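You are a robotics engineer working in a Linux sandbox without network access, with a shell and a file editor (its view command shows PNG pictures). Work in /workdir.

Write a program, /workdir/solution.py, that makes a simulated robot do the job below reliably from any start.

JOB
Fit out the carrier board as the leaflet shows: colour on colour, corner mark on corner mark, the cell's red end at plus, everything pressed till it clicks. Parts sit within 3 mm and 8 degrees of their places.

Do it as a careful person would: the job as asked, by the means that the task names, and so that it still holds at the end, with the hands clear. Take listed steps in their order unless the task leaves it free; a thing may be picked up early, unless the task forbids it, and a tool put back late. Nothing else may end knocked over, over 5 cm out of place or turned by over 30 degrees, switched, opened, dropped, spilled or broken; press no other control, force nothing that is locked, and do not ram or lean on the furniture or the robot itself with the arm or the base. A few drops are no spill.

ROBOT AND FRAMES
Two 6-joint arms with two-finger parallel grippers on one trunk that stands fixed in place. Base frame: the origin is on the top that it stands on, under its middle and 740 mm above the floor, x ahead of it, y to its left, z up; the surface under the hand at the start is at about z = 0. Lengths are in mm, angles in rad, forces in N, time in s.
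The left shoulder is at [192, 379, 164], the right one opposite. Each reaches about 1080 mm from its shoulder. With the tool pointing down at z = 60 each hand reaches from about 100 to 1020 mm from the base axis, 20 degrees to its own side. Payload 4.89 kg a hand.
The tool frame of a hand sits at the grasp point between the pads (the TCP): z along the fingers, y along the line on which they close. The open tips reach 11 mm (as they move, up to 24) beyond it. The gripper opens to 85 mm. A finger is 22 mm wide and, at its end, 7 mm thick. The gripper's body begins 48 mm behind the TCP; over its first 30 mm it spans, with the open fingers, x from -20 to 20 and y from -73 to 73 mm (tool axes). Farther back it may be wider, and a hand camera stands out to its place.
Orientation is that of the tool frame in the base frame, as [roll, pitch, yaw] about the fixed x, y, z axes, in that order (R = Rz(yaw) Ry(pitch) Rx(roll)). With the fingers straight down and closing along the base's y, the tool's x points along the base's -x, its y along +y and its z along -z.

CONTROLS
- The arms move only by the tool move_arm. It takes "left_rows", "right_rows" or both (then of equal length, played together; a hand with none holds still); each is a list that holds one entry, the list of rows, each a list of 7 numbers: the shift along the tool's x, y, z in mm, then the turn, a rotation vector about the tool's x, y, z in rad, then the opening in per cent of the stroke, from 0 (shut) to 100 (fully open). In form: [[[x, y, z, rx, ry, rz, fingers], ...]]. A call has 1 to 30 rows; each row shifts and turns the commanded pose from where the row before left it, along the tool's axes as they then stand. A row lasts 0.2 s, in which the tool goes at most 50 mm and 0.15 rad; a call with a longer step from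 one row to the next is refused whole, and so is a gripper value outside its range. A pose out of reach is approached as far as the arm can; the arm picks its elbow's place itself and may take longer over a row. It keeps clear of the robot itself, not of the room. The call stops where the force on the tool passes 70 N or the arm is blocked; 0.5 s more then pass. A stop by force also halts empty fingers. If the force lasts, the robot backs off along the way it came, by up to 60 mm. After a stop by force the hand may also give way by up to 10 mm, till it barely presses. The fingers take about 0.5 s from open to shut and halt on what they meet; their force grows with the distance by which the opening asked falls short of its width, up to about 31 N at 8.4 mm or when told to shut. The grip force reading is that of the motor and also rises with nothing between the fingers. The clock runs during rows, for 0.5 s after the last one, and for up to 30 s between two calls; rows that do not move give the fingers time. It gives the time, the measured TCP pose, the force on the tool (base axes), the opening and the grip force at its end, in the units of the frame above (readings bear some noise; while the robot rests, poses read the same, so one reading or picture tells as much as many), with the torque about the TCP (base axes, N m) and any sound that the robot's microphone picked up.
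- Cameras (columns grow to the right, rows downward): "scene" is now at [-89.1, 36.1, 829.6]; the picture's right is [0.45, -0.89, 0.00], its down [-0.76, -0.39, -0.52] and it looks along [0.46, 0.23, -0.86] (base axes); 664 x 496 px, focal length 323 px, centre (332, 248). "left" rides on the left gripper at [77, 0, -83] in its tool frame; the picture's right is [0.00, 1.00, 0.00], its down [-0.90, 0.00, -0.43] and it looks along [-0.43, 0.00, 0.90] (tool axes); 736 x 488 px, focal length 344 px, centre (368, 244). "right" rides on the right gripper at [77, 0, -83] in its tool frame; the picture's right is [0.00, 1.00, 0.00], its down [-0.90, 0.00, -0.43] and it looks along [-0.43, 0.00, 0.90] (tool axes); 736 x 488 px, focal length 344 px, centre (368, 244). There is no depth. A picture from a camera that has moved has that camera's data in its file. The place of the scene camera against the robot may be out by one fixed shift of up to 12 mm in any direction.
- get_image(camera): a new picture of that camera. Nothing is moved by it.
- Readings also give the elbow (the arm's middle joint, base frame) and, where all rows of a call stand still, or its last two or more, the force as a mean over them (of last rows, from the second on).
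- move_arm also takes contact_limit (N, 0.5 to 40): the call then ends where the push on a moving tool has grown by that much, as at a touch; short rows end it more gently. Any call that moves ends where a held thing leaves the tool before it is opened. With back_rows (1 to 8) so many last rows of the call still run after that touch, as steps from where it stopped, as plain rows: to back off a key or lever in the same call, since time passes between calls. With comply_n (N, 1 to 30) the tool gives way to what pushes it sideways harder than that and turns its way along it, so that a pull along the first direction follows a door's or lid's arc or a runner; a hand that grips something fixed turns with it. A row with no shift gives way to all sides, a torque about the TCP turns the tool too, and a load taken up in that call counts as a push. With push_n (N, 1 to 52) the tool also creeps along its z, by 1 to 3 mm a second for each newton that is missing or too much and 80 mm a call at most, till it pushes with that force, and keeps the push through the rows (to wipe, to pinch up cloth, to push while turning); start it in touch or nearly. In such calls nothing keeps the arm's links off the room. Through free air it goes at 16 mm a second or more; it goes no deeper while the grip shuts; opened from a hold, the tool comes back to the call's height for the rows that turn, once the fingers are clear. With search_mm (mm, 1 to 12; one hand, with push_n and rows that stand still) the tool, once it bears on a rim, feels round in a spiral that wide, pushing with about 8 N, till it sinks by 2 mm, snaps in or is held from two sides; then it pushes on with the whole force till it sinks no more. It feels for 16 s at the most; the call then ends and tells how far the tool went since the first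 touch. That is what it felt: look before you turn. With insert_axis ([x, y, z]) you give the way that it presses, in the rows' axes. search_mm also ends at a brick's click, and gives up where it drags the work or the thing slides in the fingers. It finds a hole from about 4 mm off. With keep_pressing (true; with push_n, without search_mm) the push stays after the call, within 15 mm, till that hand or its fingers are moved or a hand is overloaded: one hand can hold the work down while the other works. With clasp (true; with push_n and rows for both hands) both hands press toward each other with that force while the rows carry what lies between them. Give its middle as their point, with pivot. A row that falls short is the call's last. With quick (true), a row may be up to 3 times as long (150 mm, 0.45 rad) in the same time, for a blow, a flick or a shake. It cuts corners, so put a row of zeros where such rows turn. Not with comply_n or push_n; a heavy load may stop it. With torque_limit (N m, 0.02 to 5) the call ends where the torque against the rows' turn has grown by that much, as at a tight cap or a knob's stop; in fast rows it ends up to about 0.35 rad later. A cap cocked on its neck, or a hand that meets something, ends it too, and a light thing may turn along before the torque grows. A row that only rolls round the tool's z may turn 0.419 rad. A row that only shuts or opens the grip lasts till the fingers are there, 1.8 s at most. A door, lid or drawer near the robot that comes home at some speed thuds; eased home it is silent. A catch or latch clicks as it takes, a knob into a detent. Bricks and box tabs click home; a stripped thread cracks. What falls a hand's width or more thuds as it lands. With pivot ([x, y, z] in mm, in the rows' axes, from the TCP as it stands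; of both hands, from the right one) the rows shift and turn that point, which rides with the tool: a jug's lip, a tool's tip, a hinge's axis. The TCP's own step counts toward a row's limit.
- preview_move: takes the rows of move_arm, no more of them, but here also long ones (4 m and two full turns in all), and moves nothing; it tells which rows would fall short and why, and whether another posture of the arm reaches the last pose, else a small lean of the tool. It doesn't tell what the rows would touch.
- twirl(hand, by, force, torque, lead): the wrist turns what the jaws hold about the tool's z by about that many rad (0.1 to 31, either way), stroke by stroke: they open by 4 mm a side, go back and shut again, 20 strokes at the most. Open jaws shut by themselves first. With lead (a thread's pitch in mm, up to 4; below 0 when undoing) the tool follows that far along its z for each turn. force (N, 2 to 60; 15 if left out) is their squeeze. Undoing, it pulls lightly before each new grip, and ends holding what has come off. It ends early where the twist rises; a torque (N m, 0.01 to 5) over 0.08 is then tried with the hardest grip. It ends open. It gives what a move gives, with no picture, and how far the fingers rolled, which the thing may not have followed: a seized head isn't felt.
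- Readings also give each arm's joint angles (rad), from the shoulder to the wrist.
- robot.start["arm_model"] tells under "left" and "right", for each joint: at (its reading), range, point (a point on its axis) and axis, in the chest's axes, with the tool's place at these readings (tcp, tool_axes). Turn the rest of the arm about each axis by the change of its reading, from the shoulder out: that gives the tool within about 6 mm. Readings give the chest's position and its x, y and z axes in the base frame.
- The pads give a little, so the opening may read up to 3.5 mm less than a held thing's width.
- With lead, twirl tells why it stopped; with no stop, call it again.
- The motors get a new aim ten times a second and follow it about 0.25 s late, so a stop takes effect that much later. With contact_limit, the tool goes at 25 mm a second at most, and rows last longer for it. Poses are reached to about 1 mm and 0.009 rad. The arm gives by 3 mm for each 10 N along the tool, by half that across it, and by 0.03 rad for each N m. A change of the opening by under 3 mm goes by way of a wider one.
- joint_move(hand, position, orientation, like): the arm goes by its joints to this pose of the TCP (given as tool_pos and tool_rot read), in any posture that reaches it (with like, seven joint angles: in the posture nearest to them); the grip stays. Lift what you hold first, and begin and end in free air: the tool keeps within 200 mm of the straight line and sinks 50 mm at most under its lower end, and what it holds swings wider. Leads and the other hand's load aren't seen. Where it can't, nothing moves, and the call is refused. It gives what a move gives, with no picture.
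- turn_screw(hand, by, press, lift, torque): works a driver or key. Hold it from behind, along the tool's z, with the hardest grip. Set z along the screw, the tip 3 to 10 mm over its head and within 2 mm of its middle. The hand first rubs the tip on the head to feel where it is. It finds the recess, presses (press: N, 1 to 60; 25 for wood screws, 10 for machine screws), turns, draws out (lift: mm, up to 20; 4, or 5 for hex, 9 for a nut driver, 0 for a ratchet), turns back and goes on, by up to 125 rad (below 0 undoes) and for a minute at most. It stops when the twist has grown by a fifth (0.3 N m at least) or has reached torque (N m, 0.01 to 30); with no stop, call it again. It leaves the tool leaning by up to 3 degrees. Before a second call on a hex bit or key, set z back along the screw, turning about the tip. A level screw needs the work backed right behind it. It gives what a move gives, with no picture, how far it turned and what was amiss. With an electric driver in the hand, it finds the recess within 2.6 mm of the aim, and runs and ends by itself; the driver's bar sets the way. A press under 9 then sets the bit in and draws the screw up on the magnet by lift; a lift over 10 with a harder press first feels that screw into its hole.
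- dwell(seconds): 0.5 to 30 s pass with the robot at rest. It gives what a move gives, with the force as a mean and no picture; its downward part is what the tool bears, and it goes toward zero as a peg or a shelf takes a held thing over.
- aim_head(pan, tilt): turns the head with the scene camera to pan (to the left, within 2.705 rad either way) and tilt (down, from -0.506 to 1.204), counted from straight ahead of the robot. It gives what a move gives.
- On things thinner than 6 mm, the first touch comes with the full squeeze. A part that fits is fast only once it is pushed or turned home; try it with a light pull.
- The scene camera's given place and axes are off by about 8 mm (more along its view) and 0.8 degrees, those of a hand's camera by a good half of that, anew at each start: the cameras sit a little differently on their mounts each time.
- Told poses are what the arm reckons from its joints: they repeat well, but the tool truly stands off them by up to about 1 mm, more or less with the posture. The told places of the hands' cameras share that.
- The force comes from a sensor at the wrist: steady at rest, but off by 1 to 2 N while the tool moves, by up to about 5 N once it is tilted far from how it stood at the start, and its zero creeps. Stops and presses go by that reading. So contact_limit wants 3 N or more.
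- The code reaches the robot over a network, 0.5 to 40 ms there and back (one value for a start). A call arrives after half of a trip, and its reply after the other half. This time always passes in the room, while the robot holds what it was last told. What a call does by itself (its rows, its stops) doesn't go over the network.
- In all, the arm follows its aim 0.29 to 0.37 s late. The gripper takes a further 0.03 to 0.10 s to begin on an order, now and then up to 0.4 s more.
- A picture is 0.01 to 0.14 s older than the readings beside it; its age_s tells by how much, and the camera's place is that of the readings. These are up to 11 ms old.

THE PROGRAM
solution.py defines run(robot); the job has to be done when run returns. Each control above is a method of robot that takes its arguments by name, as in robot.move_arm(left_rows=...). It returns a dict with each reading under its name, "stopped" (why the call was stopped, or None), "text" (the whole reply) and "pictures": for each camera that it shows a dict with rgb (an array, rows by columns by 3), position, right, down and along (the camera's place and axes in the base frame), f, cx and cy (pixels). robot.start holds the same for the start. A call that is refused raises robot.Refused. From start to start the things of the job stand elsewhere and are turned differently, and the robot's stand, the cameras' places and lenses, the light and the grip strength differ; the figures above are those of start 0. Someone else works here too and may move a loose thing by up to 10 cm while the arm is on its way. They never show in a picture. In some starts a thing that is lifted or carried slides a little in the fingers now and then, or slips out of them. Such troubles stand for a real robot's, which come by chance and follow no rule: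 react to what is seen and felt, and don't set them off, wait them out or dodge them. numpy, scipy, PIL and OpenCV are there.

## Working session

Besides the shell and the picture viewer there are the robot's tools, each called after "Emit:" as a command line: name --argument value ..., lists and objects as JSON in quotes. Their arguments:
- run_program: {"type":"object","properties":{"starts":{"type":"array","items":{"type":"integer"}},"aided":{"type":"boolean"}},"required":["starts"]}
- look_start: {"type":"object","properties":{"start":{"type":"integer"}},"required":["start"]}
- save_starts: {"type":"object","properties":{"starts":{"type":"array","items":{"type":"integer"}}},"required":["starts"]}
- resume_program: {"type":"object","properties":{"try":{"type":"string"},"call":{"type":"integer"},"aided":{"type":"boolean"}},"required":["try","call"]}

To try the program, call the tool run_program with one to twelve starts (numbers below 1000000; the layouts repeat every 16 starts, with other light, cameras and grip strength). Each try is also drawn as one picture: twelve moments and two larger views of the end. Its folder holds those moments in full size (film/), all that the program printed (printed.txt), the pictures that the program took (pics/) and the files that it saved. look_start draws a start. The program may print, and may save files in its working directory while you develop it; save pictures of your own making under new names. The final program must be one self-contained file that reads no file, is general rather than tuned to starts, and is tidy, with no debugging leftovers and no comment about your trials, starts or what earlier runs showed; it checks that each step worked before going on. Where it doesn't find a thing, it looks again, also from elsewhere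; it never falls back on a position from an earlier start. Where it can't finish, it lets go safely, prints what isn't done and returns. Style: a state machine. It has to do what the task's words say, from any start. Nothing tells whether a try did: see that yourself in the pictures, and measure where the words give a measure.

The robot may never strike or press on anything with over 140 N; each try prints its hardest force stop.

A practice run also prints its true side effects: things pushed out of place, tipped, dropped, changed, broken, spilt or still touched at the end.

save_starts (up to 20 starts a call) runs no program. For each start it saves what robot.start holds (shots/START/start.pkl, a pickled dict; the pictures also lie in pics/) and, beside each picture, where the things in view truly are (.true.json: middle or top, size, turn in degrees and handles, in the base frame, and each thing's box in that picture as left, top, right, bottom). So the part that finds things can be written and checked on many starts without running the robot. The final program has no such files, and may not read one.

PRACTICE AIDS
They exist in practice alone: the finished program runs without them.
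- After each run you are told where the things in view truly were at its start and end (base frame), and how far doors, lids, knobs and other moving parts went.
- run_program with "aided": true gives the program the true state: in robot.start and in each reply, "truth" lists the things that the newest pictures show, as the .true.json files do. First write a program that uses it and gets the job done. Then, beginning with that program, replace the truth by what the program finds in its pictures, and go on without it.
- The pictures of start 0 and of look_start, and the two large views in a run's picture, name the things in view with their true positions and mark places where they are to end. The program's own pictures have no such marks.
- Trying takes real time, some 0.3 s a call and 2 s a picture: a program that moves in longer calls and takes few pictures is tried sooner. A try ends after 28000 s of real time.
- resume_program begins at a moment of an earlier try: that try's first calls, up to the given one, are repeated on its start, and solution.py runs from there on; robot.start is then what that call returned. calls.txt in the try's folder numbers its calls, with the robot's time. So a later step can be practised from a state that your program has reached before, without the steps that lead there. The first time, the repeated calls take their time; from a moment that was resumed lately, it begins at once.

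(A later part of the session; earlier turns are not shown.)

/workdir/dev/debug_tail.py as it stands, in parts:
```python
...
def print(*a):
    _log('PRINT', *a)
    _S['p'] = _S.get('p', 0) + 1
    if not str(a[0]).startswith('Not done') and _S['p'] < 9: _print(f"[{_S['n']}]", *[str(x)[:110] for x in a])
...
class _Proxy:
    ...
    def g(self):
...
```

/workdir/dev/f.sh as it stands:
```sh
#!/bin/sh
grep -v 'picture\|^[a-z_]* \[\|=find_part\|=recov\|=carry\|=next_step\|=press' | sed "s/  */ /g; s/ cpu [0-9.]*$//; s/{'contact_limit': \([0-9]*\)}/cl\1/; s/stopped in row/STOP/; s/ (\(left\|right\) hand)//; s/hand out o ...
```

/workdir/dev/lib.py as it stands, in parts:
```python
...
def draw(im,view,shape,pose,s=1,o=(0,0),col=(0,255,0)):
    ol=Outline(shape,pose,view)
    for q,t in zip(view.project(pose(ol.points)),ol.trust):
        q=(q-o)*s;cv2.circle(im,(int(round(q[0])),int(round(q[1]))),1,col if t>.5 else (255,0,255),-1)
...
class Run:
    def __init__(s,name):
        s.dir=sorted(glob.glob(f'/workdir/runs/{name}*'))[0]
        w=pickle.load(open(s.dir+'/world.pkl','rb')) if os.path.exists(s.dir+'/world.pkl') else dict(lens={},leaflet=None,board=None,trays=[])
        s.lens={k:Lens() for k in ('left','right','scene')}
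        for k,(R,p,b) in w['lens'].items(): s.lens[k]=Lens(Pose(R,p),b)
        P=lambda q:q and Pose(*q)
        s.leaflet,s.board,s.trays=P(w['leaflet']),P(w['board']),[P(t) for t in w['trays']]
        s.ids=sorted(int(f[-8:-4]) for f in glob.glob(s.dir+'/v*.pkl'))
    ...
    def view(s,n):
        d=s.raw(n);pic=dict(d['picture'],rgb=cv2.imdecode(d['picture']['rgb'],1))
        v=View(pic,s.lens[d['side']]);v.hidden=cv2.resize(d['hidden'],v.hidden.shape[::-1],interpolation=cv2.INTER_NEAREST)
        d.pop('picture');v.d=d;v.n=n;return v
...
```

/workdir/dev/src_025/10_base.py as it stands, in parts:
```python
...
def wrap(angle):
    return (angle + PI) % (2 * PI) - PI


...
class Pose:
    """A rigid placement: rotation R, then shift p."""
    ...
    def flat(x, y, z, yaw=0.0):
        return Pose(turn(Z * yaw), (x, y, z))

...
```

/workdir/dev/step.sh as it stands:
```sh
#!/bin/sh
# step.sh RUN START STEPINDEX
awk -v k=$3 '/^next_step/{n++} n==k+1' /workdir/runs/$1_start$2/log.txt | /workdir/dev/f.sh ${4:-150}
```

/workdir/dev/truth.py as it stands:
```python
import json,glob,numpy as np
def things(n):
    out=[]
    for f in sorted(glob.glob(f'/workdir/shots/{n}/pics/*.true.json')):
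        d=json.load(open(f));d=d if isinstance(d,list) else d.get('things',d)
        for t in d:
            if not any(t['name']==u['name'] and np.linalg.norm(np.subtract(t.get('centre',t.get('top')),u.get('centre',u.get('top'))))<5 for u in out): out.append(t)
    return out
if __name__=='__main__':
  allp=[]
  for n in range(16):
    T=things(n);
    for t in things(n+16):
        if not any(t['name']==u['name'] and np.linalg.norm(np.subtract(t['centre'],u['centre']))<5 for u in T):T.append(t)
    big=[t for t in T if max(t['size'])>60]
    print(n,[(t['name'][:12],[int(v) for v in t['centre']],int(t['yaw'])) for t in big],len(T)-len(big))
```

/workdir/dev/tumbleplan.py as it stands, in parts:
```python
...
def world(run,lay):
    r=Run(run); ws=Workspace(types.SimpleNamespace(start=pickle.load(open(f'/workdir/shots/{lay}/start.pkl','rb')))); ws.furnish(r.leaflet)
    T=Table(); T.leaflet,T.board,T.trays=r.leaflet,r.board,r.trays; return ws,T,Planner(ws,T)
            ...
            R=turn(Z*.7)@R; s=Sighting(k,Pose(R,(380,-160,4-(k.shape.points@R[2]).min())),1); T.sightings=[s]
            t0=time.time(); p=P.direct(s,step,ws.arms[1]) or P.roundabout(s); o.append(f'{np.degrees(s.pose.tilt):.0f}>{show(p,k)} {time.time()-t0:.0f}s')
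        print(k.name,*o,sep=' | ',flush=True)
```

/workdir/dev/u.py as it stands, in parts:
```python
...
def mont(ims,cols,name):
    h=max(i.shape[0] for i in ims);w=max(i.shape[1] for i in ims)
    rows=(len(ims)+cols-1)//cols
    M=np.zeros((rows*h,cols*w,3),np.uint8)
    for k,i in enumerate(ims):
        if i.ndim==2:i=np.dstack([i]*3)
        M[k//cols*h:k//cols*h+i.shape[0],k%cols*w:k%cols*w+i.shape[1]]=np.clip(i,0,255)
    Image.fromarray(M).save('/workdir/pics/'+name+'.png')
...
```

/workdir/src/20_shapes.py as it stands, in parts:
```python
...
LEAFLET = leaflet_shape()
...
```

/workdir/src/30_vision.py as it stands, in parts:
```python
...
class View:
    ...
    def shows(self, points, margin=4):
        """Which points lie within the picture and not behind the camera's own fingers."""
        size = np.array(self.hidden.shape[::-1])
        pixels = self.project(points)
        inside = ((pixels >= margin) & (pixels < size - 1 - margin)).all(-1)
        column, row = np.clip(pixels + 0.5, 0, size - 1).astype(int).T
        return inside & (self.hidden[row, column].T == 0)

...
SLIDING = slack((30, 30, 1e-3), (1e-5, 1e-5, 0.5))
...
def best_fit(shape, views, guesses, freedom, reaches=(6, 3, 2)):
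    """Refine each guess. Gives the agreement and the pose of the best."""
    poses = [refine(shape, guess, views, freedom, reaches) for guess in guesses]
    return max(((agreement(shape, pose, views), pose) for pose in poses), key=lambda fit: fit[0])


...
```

```bash
cd /workdir; cat src/30_vision.py; sed -n '262,303p' src/20_shapes.py
```

```text
# ---------------------------------------------------------------------------------------------
# Vision
# ---------------------------------------------------------------------------------------------

@dataclass
class Lens:
    """What has been learnt about a camera: how it sits on its mount, and its colour balance."""
    mount: Pose = Pose()
    balance: np.ndarray = field(default_factory=lambda: np.ones(3, np.float32))


class View:
    """A picture, with the place of the camera that took it."""

    def __init__(self, picture, lens):
        axes = np.column_stack([picture['right'], picture['down'], picture['along']])
        self.told = Pose(turn(rotvec(axes)), picture['position'])
        self.lens = lens
        self.rgb = np.ascontiguousarray(picture['rgb'], np.uint8)
        self.f = picture['f']
        self.middle = np.array([picture['cx'], picture['cy']]) - 0.5
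        self.hidden = np.zeros(self.rgb.shape[:2], np.uint8)

    @property
    def camera(self):
        return self.told @ self.lens.mount

    def project(self, points):
        local = self.camera.local(points)
        return local[..., :2] / np.maximum(local[..., 2:], 1e-3) * self.f + self.middle

    def ground(self, pixels, z):
        """Where the lines of sight through these pixels meet the level z."""
        camera = self.camera
        rays = (np.asarray(pixels) - self.middle) / self.f @ camera.R[:, :2].T + camera.R[:, 2]
        return camera.p + rays * (z - camera.p[2]) / np.minimum(rays[..., 2:], -1e-3)

    def shows(self, points, margin=4):
        """Which points lie within the picture and not behind the camera's own fingers."""
        size = np.array(self.hidden.shape[::-1])
        pixels = self.project(points)
        inside = ((pixels >= margin) & (pixels < size - 1 - margin)).all(-1)
        column, row = np.clip(pixels + 0.5, 0, size - 1).astype(int).T
        return inside & (self.hidden[row, column].T == 0)

    def hide(self, points):
        """Leave out the part of the picture that a thing with these points covers."""
        cv2.fillConvexPoly(self.hidden, cv2.convexHull(np.round(self.project(points)).astype(np.int32)), 1)

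    def sample(self, pixels, blur=0.6):
        """The balanced colours at a 2-D array of pixel places."""
        pixels = np.clip(pixels, 0, np.array(self.hidden.shape[::-1]) - 1)
        low = np.maximum(pixels.min((0, 1)).astype(int) - 5, 0)
        high = pixels.max((0, 1)).astype(int) + 6
        image = cv2.GaussianBlur(self.rgb[low[1]:high[1], low[0]:high[0]] * self.lens.balance, (0, 0), blur)
        return cv2.remap(image, (pixels - low).astype(np.float32), None, cv2.INTER_LINEAR)


def likeness(colours, paint):
    """How well colours match a paint, from 0 to 1, allowing for light, shade and sheen."""
    rgb, (_, least, most) = PAINT_RGB[paint], PAINTS[PAINT_NAMES[paint]]
    best = 0
    for sheen in (0, 0.25):
        tone = rgb + sheen * (rgb.max() - rgb)
        gain = np.clip(colours @ tone / (tone @ tone), least, most)
        miss = norm(colours - gain[..., None] * tone) / (7 + 0.1 * norm(colours))
        best = np.maximum(best, 1 / (1 + miss ** 4))
    return best


def contrast(change, colours):
    """A change of colour as the strength of an edge, from 0 to 1."""
    level = (change / (4 + 0.035 * norm(colours))) ** 2
    return level / (1 + level)


EDGE_BINS = 8


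def evidence(shape, views, plane):
    """Maps over a level grid of points: edges by their heading, then the likeness to each paint."""
    total, count = 0.003, 0.01
    for view in views:
        pixels, seen = view.project(plane), view.shows(plane, 1)
        if not seen.any():
            continue
        coarser = np.median(norm(np.gradient(pixels, axis=1))[seen])
        patch = view.sample(pixels, np.clip(0.4 * coarser, 0.5, 6))
        gx, gy = (cv2.Sobel(patch, cv2.CV_32F, dx, 1 - dx, scale=0.125 / min(1, coarser)) for dx in (1, 0))
        heading = 0.5 * np.arctan2(2 * dot(gx, gy), dot(gx, gx) - dot(gy, gy))
        strength = contrast(np.sqrt(dot(gx, gx) + dot(gy, gy)), patch)
        maps = [cv2.GaussianBlur(cv2.dilate(strength * np.cos(heading - k * PI / EDGE_BINS) ** 6, None), (0, 0), 0.8)
                for k in range(EDGE_BINS)]
        maps += [likeness(patch, paint) if paint in shape.paint else 0 * strength for paint in range(len(PAINTS))]
        total, count = total + np.array(maps) * seen, count + seen
    return (np.broadcast_to(total / count, (EDGE_BINS + len(PAINTS), *plane.shape[:2])) * 255).astype(np.uint8)


def search(shape, views, around, reach, rotations, keep=4):
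    """Match templates of a shape that rests near a point, on its level. Gives the best (score, pose) pairs."""
    eye, middle = views[0].camera.p, around + Z * (shape.centre - shape.low)
    scale = shape.detail / shape.radius
    shifts, extent = int(np.ceil(reach * scale)), int(shape.detail * 1.6)
    span = np.arange(-shifts - extent, shifts + extent + 1) / scale
    plane = middle + grid(span, span)
    windows = sliding_window_view(evidence(shape, views, plane), (2 * shifts + 1,) * 2, axis=(1, 2))

    def on_plane(points, rotation):
        rays = (points - shape.centre) @ rotation.T + middle - eye
        return (eye - middle + rays * (middle[2] - eye[2]) / rays[:, 2:])[:, :2] * scale

    found = []
    for rotation in rotations:
        side = int(np.argmax(Shape.SIDES @ ((eye - middle) @ rotation)))
        edges, tangents, faces, paints = shape.look(rotation).template(side)
        ahead, spots = np.split(on_plane(np.vstack([edges + tangents, edges, faces]), rotation), [len(edges)])
        along = ahead - spots[:len(edges)]
        bins = np.round(np.arctan2(along[:, 0], -along[:, 1]) * EDGE_BINS / PI).astype(int) % EDGE_BINS
        columns, rows = np.clip(np.round(spots).astype(int) + extent, 0, 2 * extent).T
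        total = windows[np.concatenate([bins, EDGE_BINS + paints]), rows, columns].sum(0, dtype=np.uint16)
        row, column = divmod(int(total.argmax()), total.shape[1])
        found.append((total[row, column] / (510 * Shape.SAMPLES), rotation, plane[row + extent, column + extent]))

    best = []
    for score, rotation, spot in sorted(found, key=lambda item: -item[0]):
        if len(best) == keep:
            break
        if all(angle_between(shape, rotation, pose.R) > 0.6 for _, pose in best):
            level = around[2] - ((shape.points - shape.centre) @ rotation[2]).min()
            centre = eye + (spot - eye) * (level - eye[2]) / (spot[2] - eye[2])
            best.append((score, Pose(rotation, centre - rotation @ shape.centre)))
    return best


def angle_between(shape, a, b):
    """The angle between two rotations of a shape; a round shape's spin does not count."""
    cosine = (np.trace(a.T @ b) - 1) / 2 if shape.axis is None else (a @ shape.axis) @ (b @ shape.axis)
    return np.arccos(np.clip(cosine, -1, 1))


def upright_rotations(shape):
    count = 1 if shape.axis is Z else int(2.4 * shape.detail)
    return turn(np.arange(count)[:, None] * Z * 2 * PI / count)


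def all_rotations(shape):
    if shape.axis is not None:
        return np.array([swing(shape.axis, direction) for direction in sphere_points(500)])
    tilts = [swing(up, Z) for up in [*np.eye(3), *-np.eye(3), *sphere_points(90)]]
    return np.array([spin @ tilt for spin in turn(np.arange(30)[:, None] * Z * PI / 15) for tilt in tilts])


class Outline:
    """The edges of a shape that a view should show, to be matched with those in the picture."""

    def __init__(self, shape, pose, view, use=None):
        self.view, shape = view, shape.look(pose.R)
        index, across, ahead, behind = shape.visible_edges(pose.local(view.camera.p))
        keep = view.shows(pose(shape.points[index]))
        if use is not None:
            keep &= use(pose(shape.points[index]))
        self.index, self.across, ahead, behind = index[keep], across[keep], ahead[keep], behind[keep]
        self.points, self.tangents = shape.points[self.index], shape.tangents[self.index]
        self.known = (ahead != behind) & (ahead != BACKGROUND) & (behind != BACKGROUND)
        self.change = unit(PAINT_RGB[ahead] - PAINT_RGB[behind])
        self.trust = np.where(ahead == behind, 0.3, 1.0)

    def match(self, pose, reach):
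        """For each sample: its place, the pixels gained per mm of shift, the pixels to go, the edge's strength."""
        view, points = self.view, pose(self.points)
        if not len(points):
            return points, points, np.zeros(0), np.zeros(0)
        pixels = view.project(points)
        along = unit(view.project(pose(self.points + 0.1 * self.tangents)) - pixels)
        normal = along[:, ::-1] * [1, -1]
        normal *= np.sign(dot(normal, view.project(pose(self.points + 0.1 * self.across)) - pixels))[:, None]
        steps = np.arange(-np.ceil(2 * reach) - 3, np.ceil(2 * reach) + 4) / 2
        line = pixels[:, None] + steps[:, None] * normal[:, None]
        lanes = np.split(view.sample(np.vstack([line + side * along[:, None] for side in (-1, 0, 1)])), 3)
        profile = sum(lanes) / 3
        change, steps = (profile[:, 4:] - profile[:, :-4]) / 2, steps[2:-2]
        size = np.where(self.known[:, None], np.maximum(dot(change, self.change[:, None]), 0), norm(change))
        before, here, after, steps = size[:, :-2], size[:, 1:-1], size[:, 2:], steps[1:-1]
        crosswise = here ** 2 / (here ** 2 + norm(lanes[2] - lanes[0])[:, 3:-3] ** 2 / 4 + 1e-6)
        strength = np.minimum(1, 1.6 * contrast(here, profile[:, 3:-3])) * crosswise ** 2
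        strength *= (here >= before) & (here > after)
        pick = np.arange(len(points)), (strength * here ** 0.3 / (1 + (steps / reach) ** 2 * 2)).argmax(1)
        bend = np.maximum(2 * here[pick] - before[pick] - after[pick], 1e-6)
        miss = steps[pick[1]] + np.clip(0.25 * (after[pick] - before[pick]) / bend, -0.25, 0.25)
        camera = view.camera
        local = camera.local(points)
        gain = np.column_stack([normal, -dot(normal, local[:, :2]) / local[:, 2]]) * view.f / local[:, 2:]
        return points, gain @ camera.R.T, miss, strength[pick]

    def equations(self, pose, reach):
        """The matches as weighted equations: places, gains and pixels to go."""
        points, gain, miss, strength = self.match(pose, reach)
        weight = np.sqrt(self.trust * strength) / (1 + (miss / (0.45 * reach)) ** 2)
        return points, gain * weight[:, None], miss * weight

    def support(self, pose):
        """How well the picture bears out the outline all round, from 0 to 1."""
        points, _, miss, strength = self.match(pose, 2)
        if len(points) < 10:
            return 0.0
        right, down = (self.view.project(points) - self.view.project(points.mean(0))).T
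        sectors = self.trust * np.maximum(0, np.cos(np.arctan2(down, right) - np.arange(8)[:, None] * PI / 4)) ** 4
        shares = sectors @ (strength / (1 + (miss / 1.2) ** 4)) / (sectors.sum(1) + 0.3)
        return np.exp(np.average(np.log(shares + 0.02), weights=np.minimum(1, sectors.sum(1))))


def slack(shift, rotation, axes=np.eye(3)):
    """How far a fit may leave its first guess: spreads along and about the given axes, as weights."""
    spread = np.concatenate([np.broadcast_to(shift, 3), np.broadcast_to(rotation, 3)])
    return np.kron(np.eye(2), axes.T) / spread[:, None]


FREE = slack(10, 0.5)
RESTING = slack((10, 10, 1), (0.05, 0.05, 0.5))
UPRIGHT = slack((10, 10, 0.7), (1e-4, 1e-4, 0.5))
SLIDING = slack((30, 30, 1e-3), (1e-5, 1e-5, 0.5))


def refine(shape, guess, views, freedom, reaches=(6, 3, 2), use=None):
    """Move a pose till the shape's edges lie on those in the pictures."""
    pose = guess
    for reach in reaches:
        outlines = [Outline(shape, pose, view, use) for view in views]
        for _ in range(3):
            centre = pose(shape.centre)
            rows = [freedom]
            misses = [freedom @ np.concatenate([guess(shape.centre) - centre, rotvec(guess.R @ pose.R.T)])]
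            for outline in outlines:
                points, gain, miss = outline.equations(pose, reach)
                rows.append(np.hstack([gain, np.cross(points - centre, gain)]))
                misses.append(miss)
            step = np.linalg.lstsq(np.vstack(rows), np.concatenate(misses), rcond=None)[0]
            pose = pose.turned(turn(step[3:]), centre).shifted(step[:3])
    return pose


def paint_match(shape, pose, view):
    """How well a picture shows each of the shape's paints in its place, from 0 to 1."""
    eye = pose.local(view.camera.p)
    span = np.linspace(-1, 1, 44) * shape.radius
    targets = shape.centre + grid(span, span).reshape(-1, 3) @ swing(Z, unit(eye - shape.centre)).T
    paints = shape.look(pose.R).cast(eye, targets)[1]
    seen = (paints != BACKGROUND) & view.shows(pose(targets))
    if not seen.any():
        return 0.0
    colours, paints = view.sample(view.project(pose(targets[seen]))[None])[0], paints[seen]
    present, areas = np.unique(paints, return_counts=True)
    main = present[areas.argmax()]
    light = np.median(norm(colours[paints == main]))
    matches = []
    for paint in present:
        match = likeness(colours[paints == paint], paint)
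        if paint != main and PAINT_NAMES[paint] in ('white', 'black'):
            ratio = (norm(colours[paints == paint]) + 10) / (light + 10)
            match = np.clip((ratio if PAINT_NAMES[paint] == 'white' else 1 / ratio) * 4 - 4, 0, 1) * (0.5 + match / 2)
        matches.append(match.mean())
    return float(np.exp(np.average(np.log(np.add(matches, 0.1)), weights=areas ** 0.5)) - 0.1)


def agreement(shape, pose, views):
    """How well pictures bear out a pose, from 0 to 1: edges where they should be, paints as they should be."""
    return float(np.mean([Outline(shape, pose, view).support(pose) * paint_match(shape, pose, view) for view in views]))


def best_fit(shape, views, guesses, freedom, reaches=(6, 3, 2)):
    """Refine each guess. Gives the agreement and the pose of the best."""
    poses = [refine(shape, guess, views, freedom, reaches) for guess in guesses]
    return max(((agreement(shape, pose, views), pose) for pose in poses), key=lambda fit: fit[0])


def sweep(shape, views, spots, reach, keep, facing=-1.0):
    """Search for a large upright thing round many spots. Gives the likeliest poses.

    Its y axis has to point away from the robot by a cosine of at least facing.
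    """
    rotations = upright_rotations(shape)
    found = [search(shape, views, spot, reach, rotations[rotations[:, :, 1] @ unit(spot) >= facing], 1)[0]
             for spot in spots]
    nudges = turn(np.linspace(-0.15, 0.15, 13)[:, None] * Z)
    return [search(shape, views, pose(shape.centre) * (1, 1, 0), reach / 2, nudges @ pose.R, 1)[0][1]
            for _, pose in sorted(found, key=lambda hit: -hit[0])[:keep]]


def neutral_balance(colours):
    """Gains that turn the typical one of these colours into a neutral grey."""
    colours = colours[(colours.max(1) < 250) & (colours.min(1) > 20)].astype(np.float32)
    return np.median(colours.mean(1, keepdims=True) / colours, 0) if len(colours) else np.ones(3, np.float32)


            corner_mark(x - width / 2 - 6.2, y + length / 2 + 6.2, 9.2, 0, 'white'),
            box(x + 3 - width / 2, y, 8, length, 0, 7.5, 'black'),
            box(x - 3 + width / 2, y, 8, length - 5, 0, 7.5, 'black')]


def board_shape(fitted):
    """The carrier board, its origin in the middle of its top, with the parts of these steps on it."""
    prisms = [box(0, 0, 278, 174, -1.6, 0, 'resist'), box(0, 0, 290, 186, -BOARD_TOP, -10, 'silver')]
    for kind, x, y in STEPS:
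        prisms += socket(kind, x, y)
    for kind, x, y in fitted:
        prisms += kind.shape.placed(Pose.flat(x, y, kind.seat))
    return Shape(prisms, spacing=4, detail=50)


def tray_shape():
    """A tray: a floor with rounded corners and a thin rim."""
    angle = np.concatenate([(quarter + np.linspace(0, 1, 4)) * PI / 2 for quarter in range(4)])
    outward = np.column_stack([np.cos(angle), np.sin(angle)])
    hubs = np.repeat([[1, 1], [-1, 1], [-1, -1], [1, -1]], 4, axis=0) * [105, 125]
    outer, inner = hubs + 15 * outward, hubs + 12 * outward
    rim = [slab([outer[i - 1], outer[i], inner[i], inner[i - 1]], 0, 12, 'beige') for i in range(len(outer))]
    return Shape([slab(inner, 0, TRAY_FLOOR, 'beige'), *rim], spacing=6, detail=100)


def leaflet_shape():
    """The leaflet's sloping sheet with its pictures."""
    pictures = [(-100, 52, 112, 65, -0.15, 'resist'), (101, 47, 104, 66, 0, 'resist'), (-152, 218, 80, 46, -0.15, 'resist'),
                (-50, 216, 84, 46, -0.12, 'pale'), (45, 208, 76, 40, -0.05, 'pale'), (156, 222, 84, 46, -0.12, 'pale'),
                (20, 134, 366, 58, 0, 'pale')]
    prisms = [box(0, 0, width, height, 0, 0.1, paint).placed(Pose.flat(x, y, 0, yaw))
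              for x, y, width, height, yaw, paint in pictures]
    sheet = Solid([box(0, 148.5, 420, 297, -1, 0, 'white'), *prisms])
    return Shape(sheet.placed(Pose(turn(X * 1.1), (0, -93, 1))), spacing=8, detail=30)


TRAY_FLOOR = 4.0
TRAY = tray_shape()
LEAFLET = leaflet_shape()
EASEL = slab([[-96, 0], [97, 0], [41, 268]], -210, 210, 'white').placed(Pose(np.column_stack([Y, Z, X])))
# The wall behind the leaflet, allowing for a leaflet that stands a little askew either way.
WALLS = [box(0, 500, 4000, 1000, 0, 2000, 'white').placed(Pose.flat(0, 165, 0, yaw)) for yaw in (-0.07, 0.07)]
```

```bash
cd /workdir/dev; cat > leaf2.py <<'E'
from lib import *
ims=[]
for name in ('028_start54','027_start49','028_start56'):
    r=Run(name)
    vs=[r.view(n) for n in r.ids[:22]]
    vs=[v for v in vs if v.d['state'] in ('find_leaflet','find_board')]
    vs=vs[:1]+sorted(vs[1:],key=lambda v:-v.shows(r.leaflet(LEAFLET.points)).sum())[:3]
    for v in vs:
        im=v.rgb.copy(); draw(im,v,LEAFLET,r.leaflet); ims.append(cv2.resize(im,(480,330)))
mont(ims,4,'a')
E
python leaf2.py
```

```text
(no output)
```

View /workdir/pics/a.png

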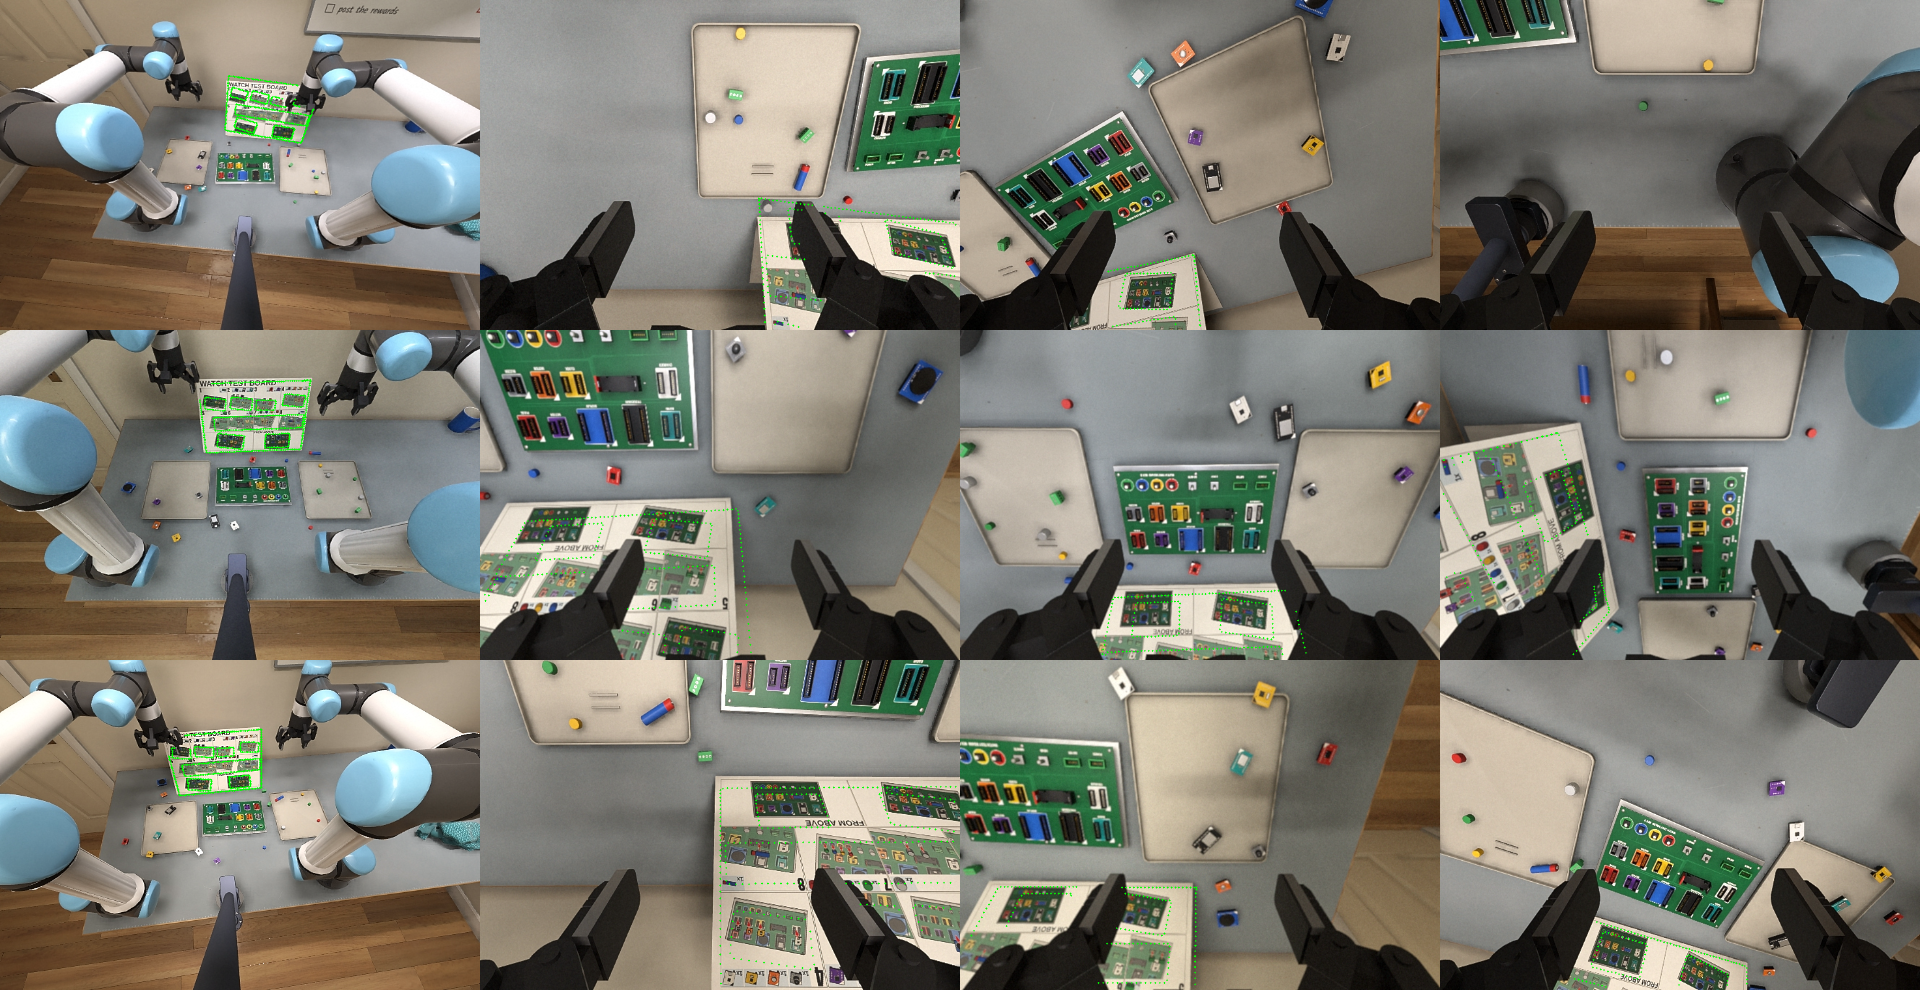

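```bash
cd /workdir/dev; cat > leaf3.py <<'E'
from lib import *
from truth import things
L={3:([657,530,0],-90),0:([677,125,0],-136.1)}
for n in list(range(33))+list(range(48,64)):
    for t in things(n):
        if 'leaflet' in t['name']: L[n%16]=(t['centre'],t['yaw'])
rng=np.random.default_rng(int(sys.argv[1]))
for d in sorted(glob.glob('/workdir/runs/02[1248]*'))[int(sys.argv[1])::2]:
    if not os.path.exists(d+'/world.pkl'): continue
    r=Run(os.path.basename(d)); n=int(d.split('start')[1])
    if r.dir!=d or not r.ids: continue
    vs=[r.view(k) for k in r.ids[:22]]
    views=[v for v in vs if v.d['state']=='find_board']
    c,y=L[n%16]
    a=rng.uniform(0,6.28); g=Pose.flat(c[0]+38*np.cos(a),c[1]+38*np.sin(a),0,np.radians(y+rng.uniform(-8,8)))
    t0=time.time()
    facing=[v for v in views if v.shows(g(LEAFLET.points)).mean()>0.1]
    guesses=[g@Pose.flat(x,yy,0,yaw) for x,yy,yaw in itertools.product((-28,0,28),(-28,0,28),(-.08,0,.08))]
    s,p=best_fit(LEAFLET,facing,guesses,SLIDING,(18,9,5,3))
    print(os.path.basename(d)[1:].replace('_start',':'),len(facing),f'{s:.2f}',(p.p-c)[:2].round(0),round(np.degrees(wrap(p.yaw-np.radians(y))),1),f'{time.time()-t0:.0f}s',end=' | ',flush=True)
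E
(python leaf3.py 0 > /tmp/l0 2>&1 &) ; python leaf3.py 1; sleep 20; cat /tmp/l0
```

```text
21:11 4 0.36 [-1.  1.] -0.2 6s | 21:13 2 0.49 [-0.  1.] 0.2 3s | 21:3 3 0.52 [-0.  1.] -0.0 3s | 21:6 3 0.40 [-1. -0.] -0.6 4s | 21:9 4 0.45 [-1.  0.] 0.3 6s | 22:17 4 0.27 [-3.  2.] -0.3 7s | 22:19 4 0.46 [-4.  1.] 0.1 6s | 22:23 4 0.38 [-0.  1.] 0.6 5s | 22:30 2 0.52 [-2.  2.] 0.2 2s | 22:42 4 0.43 [ 3. -1.] -0.4 5s | 24:48 4 0.47 [-1.  0.] 0.1 5s | 24:50 5 0.39 [-0. -0.] -0.0 7s | 24:55 4 0.49 [-1.  1.] 0.2 5s | 24:60 3 0.34 [0. 1.] -0.7 5s | 28:52 3 0.42 [-4.  2.] -0.5 5s | 28:54 2 0.34 [ 1. -1.] -0.4 3s | 28:58 3 0.42 [-0.  1.] 0.3 6s | 28:60 3 0.42 [1. 1.] -0.2 6s | 21:10 4 0.51 [1. 2.] 0.2 5s | 21:12 5 0.41 [-0. -0.] -0.5 5s | 21:15 3 0.45 [ 2. -0.] -0.1 3s | 21:4 3 0.34 [2. 1.] -0.3 5s | 21:8 2 0.33 [-1. -0.] 0.4 5s | 22:16 3 0.30 [-2. -6.] -2.0 5s | 22:18 3 0.42 [-1.  1.] 0.0 4s | 22:21 3 0.30 [-1. -2.] 0.2 6s | 22:26 4 0.34 [ 2. -1.] -0.2 5s | 22:35 3 0.45 [-1.  0.] 0.1 4s | 24:35 3 0.48 [-1. -0.] -0.1 4s | 24:49 3 0.31 [-2. -0.] -0.3 7s | 24:52 2 0.53 [-4.  2.] -0.3 3s | 24:57 4 0.41 [-1.  1.] 0.3 6s | 28:51 4 0.40 [ 0. -0.] -0.1 6s | 28:53 4 0.42 [ 0. -0.] 0.5 6s | 28:56 3 0.39 [ 1. -1.] 0.4 6s | 28:59 2 0.46 [-0.  0.] -0.6 5s | 
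```

```bash
cd /workdir/dev; cat mock.py | head -70; cat ed.py
```

```text
# kinematic mock: pictures are the start's own (wrong for moved hands); only to catch crashes
import sys, pickle, copy, os, time
import numpy as np
from scipy.spatial.transform import Rotation as Ro
n=int(sys.argv[1])
start=pickle.load(open(f'/workdir/shots/{n}/start.pkl','rb'))
class R:
    class Refused(Exception): pass
    def __init__(s): s.start=start; s.d={k:v for k,v in start.items()}; s.d['text']=''; s.d['stopped']=None
    def move_arm(s,**kw):
        side='left' if 'left_rows' in kw else 'right'
        p=np.array(s.d[side+'_tool_pos'],float); M=Ro.from_euler('xyz',s.d[side+'_tool_rot']).as_matrix()
        for r in kw[side+'_rows'][0]:
            assert np.linalg.norm(r[:3])<=50 and np.linalg.norm(r[3:6])<=.15,r
            p=p+M@r[:3]; M=M@Ro.from_rotvec(r[3:6]).as_matrix()
        s.d=dict(s.d); s.d[side+'_tool_pos']=list(p); s.d[side+'_tool_rot']=list(Ro.from_matrix(M).as_euler('xyz')); s.d[side+'_grip_width']=r[6]*.85
        return s.d
    def preview_move(s,**kw): return dict(text='')
    def get_image(s,camera):
        pic=dict(start['pictures'][camera])
        if camera!='scene':
            p=np.array(s.d[camera+'_tool_pos'],float); M=Ro.from_euler('xyz',s.d[camera+'_tool_rot']).as_matrix()
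            pic.update(position=p+M@[77,0,-83],right=M@[0,1,0],down=M@[-.9,0,-.43],along=M@[-.43,0,.9])
        return dict(s.d,pictures={camera:pic})
os.makedirs('/tmp/mock',exist_ok=True); os.chdir('/tmp/mock')
import runpy
runpy.run_path('/workdir/solution.py')['run'](R())
def sub(path, old, new, count=1):
    s = open('/workdir/src/' + path).read()
    assert s.count(old) >= 1, (path, old[:60], 'missing')
    assert count != 1 or s.count(old) == 1, (path, old[:60], s.count(old))
    open('/workdir/src/' + path, 'w').write(s.replace(old, new))
def between(path, start, end, new):
    s = open('/workdir/src/' + path).read()
    i = s.index(start); j = s.index(end, i + 1) if end else len(s)
    open('/workdir/src/' + path, 'w').write(s[:i] + new + s[j:])
```

```bash
cd /workdir/dev; for k in 1 3; do ./step.sh 028 53 $k | grep -v '^ [0-9]* [lr] n[0-9]* \[[^S]*$' | grep -v 'inspect [a-z ]*:0.[012]' | cut -c1-130 | head -24; echo; done
```

```text
 =inspect processor:0.65<[268.1 268. 3.6] y-15.1 t0.0> ERR [ 0.1 -0. -0.4] yaw -0.1 tt 0
 =choose_grasp right direct cost 1.1 w52 open 60 lean 0 [ 0. 0. -5.] <[-52. 50. 0.4] y-0.0 t0.0>
 =pick score=0.67 short=0.54 within=5.57 <[268.1 268. 3.5] y-15.1 t0.0> ERR [ 0.1 -0. -0.5] yaw -0.1 tt 0
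PRINT The processor slipped out of the fingers.
 =slipped
 =inspect processor:0.51<[418.2 -11.5 33.5] y-94.2 t171.4> ERR [ 27.2 -55.5 -7. ] yaw -17.2 tt 0 REJ
 =inspect processor:0.35<[424.9 -12.2 31.4] y-96.3 t168.8> ERR [ 34.2 -55.9 -10. ] yaw -19.3 tt 0
 =inspect processor:0.30<[558.7 9. 21.9] y115.8 t96.7> ERR [160.3 -34.7 -24.1] yaw -167.2 tt 0
 =inspect processor:0.51<[419. -6.9 29.2] y-95.9 t171.2> ERR [ 27.9 -50.6 -11.6] yaw -18.9 tt 0 REJ
 =inspect processor:0.59<[392.3 44.7 24.4] y-77.7 t0.4> ERR [ 0.3 0.8 -0.7] yaw -0.7 tt 0
 =choose_grasp left direct cost 1.0 w52 open 60 lean 0 [ 0. 0. -5.] <[-52. 50. 0.4] y-0.0 t0.0>
 =pick score=0.70 short=1.07 within=5.91 <[392. 44.7 24.4] y-77.5 t0.4> ERR [ 0. 0.8 -0.7] yaw -0.5 tt 0
 =align score=0.64 slid=0 <[422.3 -7.9 47.6] y-93.3 t0.1> ERR [0.3 1. 0.6] yaw 0.7 tt 2 moved [ 0.7 -0. -0.1] [ 0.1 0.1 -0. ] home
 304 l n5 [422.2 -6.9 49.7] F [ 1. -0.2 1.5] w51.8/47.0 g17 cl4 STOP 5: touch
 =insert short=1.34
 =check_seat score=0.65 <[422.1 -7.7 23.9] y-92.5 t12.8> ERR [-0.4 0.2 -1.2] yaw 1.5 tt 11
 =check_seat score=0.79 <[421.8 -8.1 18.1] y-93.0 t1.3> ERR [-0.1 -0. -0.5] yaw 0.0 tt 0

 =inspect pulse sensor:0.78<[463.8 387.4 -0.5] y-146.1 t0.0> ERR [ 0.8 0.4 -0.5] yaw -0.1 tt 0
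 =choose_grasp left direct cost 1.3 w22 open 30 lean 0 [ 0. 0. -5.] <[116. 52. 0.4] y0.0 t0.0>
 =pick score=0.89 short=1.24 within=5.95 <[463.7 387.2 -0.5] y-146.4 t0.0> ERR [ 0.7 0.2 -0.5] yaw -0.4 tt 0
PRINT The pulse sensor slipped out of the fingers.
 =slipped
 =inspect pulse sensor:0.39<[430.3 -71.1 25.4] y-104.3 t10.6> ERR [ 2.7 1.9 -8.8] yaw -0.3 tt 0
 =inspect pulse sensor:0.32<[435.7 -77. 24.9] y-104.2 t36.5> ERR [ 5.3 -1.9 -15. ] yaw -0.2 tt 0
PRINT The whole table has been searched for the pulse sensor.
 =inspect pulse sensor:0.58<[427.3 -73.8 31.5] y-104.1 t0.0> ERR [ 0.3 0.2 -0.5] yaw -0.1 tt 0
 =choose_grasp right direct cost 1.0 w22 open 30 lean 0 [ 0. 0. -5.] <[116. 52. 0.4] y0.0 t0.0>
 =pick score=0.83 short=0.21 within=5.92 <[427.3 -74.2 31.5] y-104.1 t0.0> ERR [ 0.3 -0.2 -0.5] yaw -0.1 tt 0
 =align score=0.64 slid=0 <[ 414.9 -176.3 47.9] y-93.2 t0.8> ERR [-1. -0.3 -0.3] yaw -0.2 tt 1 moved [ 0.6 -0.1 -0.1] [-0.1 0.6 -0
 =insert short=1.59
 =check_seat score=0.87 <[ 414.6 -176.5 25. ] y-93.0 t11.5> ERR [-0.6 -0.3 -0.7] yaw 0.0 tt 10
 =check_seat score=0.96 <[ 414.9 -176. 17.3] y-93.0 t0.8> ERR [-0. -0. -0.9] yaw -0.0 tt 0
```

```bash
cd /workdir/dev; for a in "53 9" "53 10" "56 6" "58 9" "58 10" "59 9" "59 10" "54 9" "54 10"; do n=$(./step.sh 028 $a | grep -c '=inspect'); if [ $n -gt 4 ]; then echo "## $a $n"; ./step.sh 028 $a | grep '=inspect\|PRINT\|=choose' | grep -v 'inspect [a-z ]*:0.[012]' | cut -c1-120 | sed -n '4,12p'; fi; done
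```

```text
## 53 9 9
 =inspect terminal block:0.39<[ 344.3 -205.2 16.7] y5.2 t127.9> ERR [ 3.1 4.1 -4.4] yaw -155.8 tt 111
 =inspect terminal block:0.37<[316. 25.9 41.3] y89.1 t161.0> ERR [-35.8 235.2 19. ] yaw -71.9 tt 111
 =inspect terminal block:0.72<[ 461.1 -317.3 4. ] y-101.0 t0.0> ERR [ 0.1 -0.3 0. ] yaw -0.0 tt 0
 =choose_grasp right direct cost 0.2 w13 open 21 lean 0 [ 0. 0. -4.] <[-114. -62. 0.6] y180.0 t0.0>
## 53 10 28
 =inspect terminal block:0.48<[311.1 68. 23.6] y79.6 t27.7> ERR [-1.1 3.6 0. ] yaw 172.6 tt 0 REJ
 =inspect terminal block:0.31<[388.2 67. 44.2] y178.5 t163.0> ERR [73.4 9.8 3.4] yaw -88.5 tt 0
 =inspect terminal block:0.54<[ 352.5 -202.1 13.4] y-19.0 t112.1> ERR [ 0.3 0.1 -0.5] yaw -180.0 tt 111
 =choose_grasp left ROUND cost 8.8 w21 open 25.8 lean -75 [-0. 0. 1.] <[176.2 -99.1 2.5] y-0.0 t30.0>
 =inspect terminal block:0.68<[ 177.6 -108.9 6. ] y1.9 t87.5> ERR [-0.1 0. -0.1] yaw 178.9 tt 90
 =choose_grasp left ROUND cost 5.1 w21 open 29 lean -60 [-0. 0. 1.] <[191.4 -20.5 1.5] y-0.0 t15.0>
 =inspect terminal block:0.64<[190.7 -31.1 6.3] y0.6 t89.2> ERR [-0.2 -0.1 0. ] yaw -179.4 tt 90
 =choose_grasp left ROUND cost 5.8 w21 open 29 lean -60 [-0. 0. 1.] <[189.1 39. 1.5] y-30.0 t15.0>
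 =inspect terminal block:0.80<[188.5 39.2 -0.2] y149.9 t0.0> ERR [-0.5 0.2 -0.2] yaw -1.1 tt 0
## 56 6 16
 =inspect motor:0.32<[440.4 5.7 28.2] y-57.1 t23.8> ERR [-0.5 2.2 -9. ] yaw -3.1 tt 0
 =inspect motor:0.34<[445.9 -4.4 24.2] y-55.1 t16.8> ERR [ 4.4 -4.3 -11.5] yaw -1.1 tt 0
 =inspect motor:0.31<[ 368.9 -131.4 29.1] y-91.7 t170.2> ERR [ -71.2 -133.6 -16.8] yaw -37.7 tt 0
 =inspect motor:0.30<[ 368.8 -131.7 31.1] y-92.3 t171.8> ERR [ -71.1 -133.6 -14.8] yaw -38.3 tt 0
 =inspect motor:0.41<[440. -0.4 31.9] y125.5 t0.0> ERR [ 0. -1.4 -0.1] yaw 179.5 tt 0
 =choose_grasp left direct cost 1.4 w22 open 30 lean 0 [ 0. 0. -5.] <[74. -6. 0.4] y0.0 t0.0>
 =inspect motor:0.60<[ 373. -131.5 24.6] y88.6 t9.3> ERR [ 0.4 -1.6 -0.5] yaw -0.4 tt 7
 =choose_grasp left direct cost 2.9 w28 open 36 lean 12 [ 0. 0. -3.2] <[74. -6. 0.4] y-0.0 t0.0>
## 58 9 13
 =inspect terminal block:0.37<[478.5 -60.6 30. ] y-37.1 t68.5> ERR [-55.2 52.5 20.7] yaw -42.1 tt 180
 =inspect terminal block:0.46<[440.3 -64.3 30.2] y35.6 t69.5> ERR [-93.3 48.4 20.9] yaw 30.6 tt 180 REJ
 =inspect terminal block:0.44<[440.3 -64.3 30.2] y37.5 t70.5> ERR [-93.2 48.4 20.8] yaw 32.5 tt 180 REJ
 =inspect terminal block:0.31<[563.3 -77.6 22. ] y91.3 t162.0> ERR [23.4 36. 0.5] yaw 86.3 tt 180
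 =inspect terminal block:0.34<[496.5 -61.4 39.1] y177.4 t153.4> ERR [-50.9 50.7 16.2] yaw 172.4 tt 180
 =inspect terminal block:0.73<[ 390.2 -280.4 3.9] y154.8 t0.0> ERR [ 0.2 0.6 -0.1] yaw -0.2 tt 0
 =choose_grasp right direct cost 0.1 w21 open 29 lean 0 [ 0. 0. -4.] <[-114. -62. 0.6] y-0.0 t0.0>
## 58 10 21
 =inspect terminal block:0.56<[447.9 -59. 38.4] y-177.6 t159.2> ERR [-39.8 1.3 -3.3] yaw 2.4 tt 0 REJ
 =inspect terminal block:0.62<[ 543.1 -112.9 18.8] y-175.3 t179.0> ERR [ 0.3 0.1 -1.4] yaw 179.7 tt 180
 =choose_grasp right ROUND cost 20.6 w13 open 21 lean 150 [2.9 0. 2.5] <[469.8 37.2 15.7] y90.0 t105.0>
 =inspect terminal block:0.53<[469. 42.9 10.6] y-115.5 t90.3> ERR [-0.1 -0.2 0.1] yaw -25.5 tt 90
 =choose_grasp left ROUND cost 4.7 w13 open 21 lean 45 [-0. 0. -0.5] <[389.8 27.4 0.5] y-60.0 t0.0>
PRINT pick: the fingers did not get down beside the part
 =inspect terminal block:0.44<[468.2 42.9 9.3] y145.2 t90.3> ERR [-0.8 -0.2 -1.2] yaw -124.8 tt 90
 =choose_grasp left ROUND cost 7.1 w13 open 17.8 lean -75 [ 0. 0. -5.] <[389.8 32.4 5.2] y-90.0 t30.0>
 =inspect terminal block:0.70<[388.3 37.7 0.3] y-89.3 t0.0> ERR [-0.7 -0.3 0.3] yaw -0.3 tt 0
## 59 9 10
 =inspect terminal block:0.39<[312.9 103.6 39.6] y91.7 t164.1> ERR [-21.5 105.3 -0.9] yaw -156.3 tt 90
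 =inspect terminal block:0.33<[316.8 132.9 30.9] y8.2 t90.3> ERR [-21.8 143.8 -0.2] yaw 120.2 tt 90
 =inspect terminal block:0.64<[345.7 -5.7 24.7] y-111.8 t88.1> ERR [-0.6 -1. -0.4] yaw 0.2 tt 90
 =choose_grasp left ROUND cost 7.9 w21 open 25.8 lean 45 [ 8.6 0. -3.5] <[232.5 11.1 1.8] y60.0 t15.0>
 =inspect terminal block:0.54<[224.8 16.1 6.5] y59.8 t90.9> ERR [-0.9 -0.9 -0.2] yaw -179.2 tt 90
 =choose_grasp left ROUND cost 6.5 w21 open 29 lean -60 [-0. 0. 2.5] <[168.6 69.6 1.5] y-60.0 t15.0>
 =inspect terminal block:0.70<[170.2 68.3 -0.3] y120.6 t0.0> ERR [ 0.2 0.3 -0.3] yaw 179.6 tt 0
 =choose_grasp right direct cost 0.3 w13 open 21 lean 0 [ 0. 0. -1.5] <[-114. -62. 0.6] y-0.0 t0.0>
## 59 10 8
 =choose_grasp left direct cost 0.3 w13 open 21 lean 0 [ 0. 0. -4.] <[-76. -62. 0.6] y-0.0 t0.0>
## 54 10 9
 =choose_grasp left ROUND cost 5.5 w21 open 29 lean -60 [-0. 0. 1.] <[ 426.7 -268.9 5.5] y90.0 t15.0>
 =inspect terminal block:0.66<[ 425.7 -268.2 4. ] y90.3 t0.0> ERR [ 0.7 -0.2 0. ] yaw -179.7 tt 0
 =choose_grasp right direct cost 0.1 w13 open 21 lean 0 [ 0. 0. -4.] <[-76. -62. 0.6] y180.0 t0.0>
PRINT The terminal block slipped out of the fingers.
 =inspect terminal block:0.68<[423.4 -87.5 18.4] y-85.5 t0.0> ERR [ 0.4 0.5 -0.6] yaw 179.5 tt 0 REJ
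 =inspect terminal block:0.32<[423.9 -58.4 41.3] y90.4 t150.8> ERR [-0.8 34.2 -0.8] yaw -4.6 tt 0
 =inspect terminal block:0.66<[ 352.5 -189.1 10.5] y-10.1 t89.3> ERR [-0.3 -0. 0.1] yaw 179.9 tt 90
 =choose_grasp left ROUND cost 5.9 w21 open 29 lean 60 [ 0. -0. 1.] <[ 409.5 -265.2 4.8] y180.0 t5.0>
 =inspect terminal block:0.72<[ 409.5 -265. 3.7] y-0.0 t0.0> ERR [ 0.5 0. -0.3] yaw 180.0 tt 0
```

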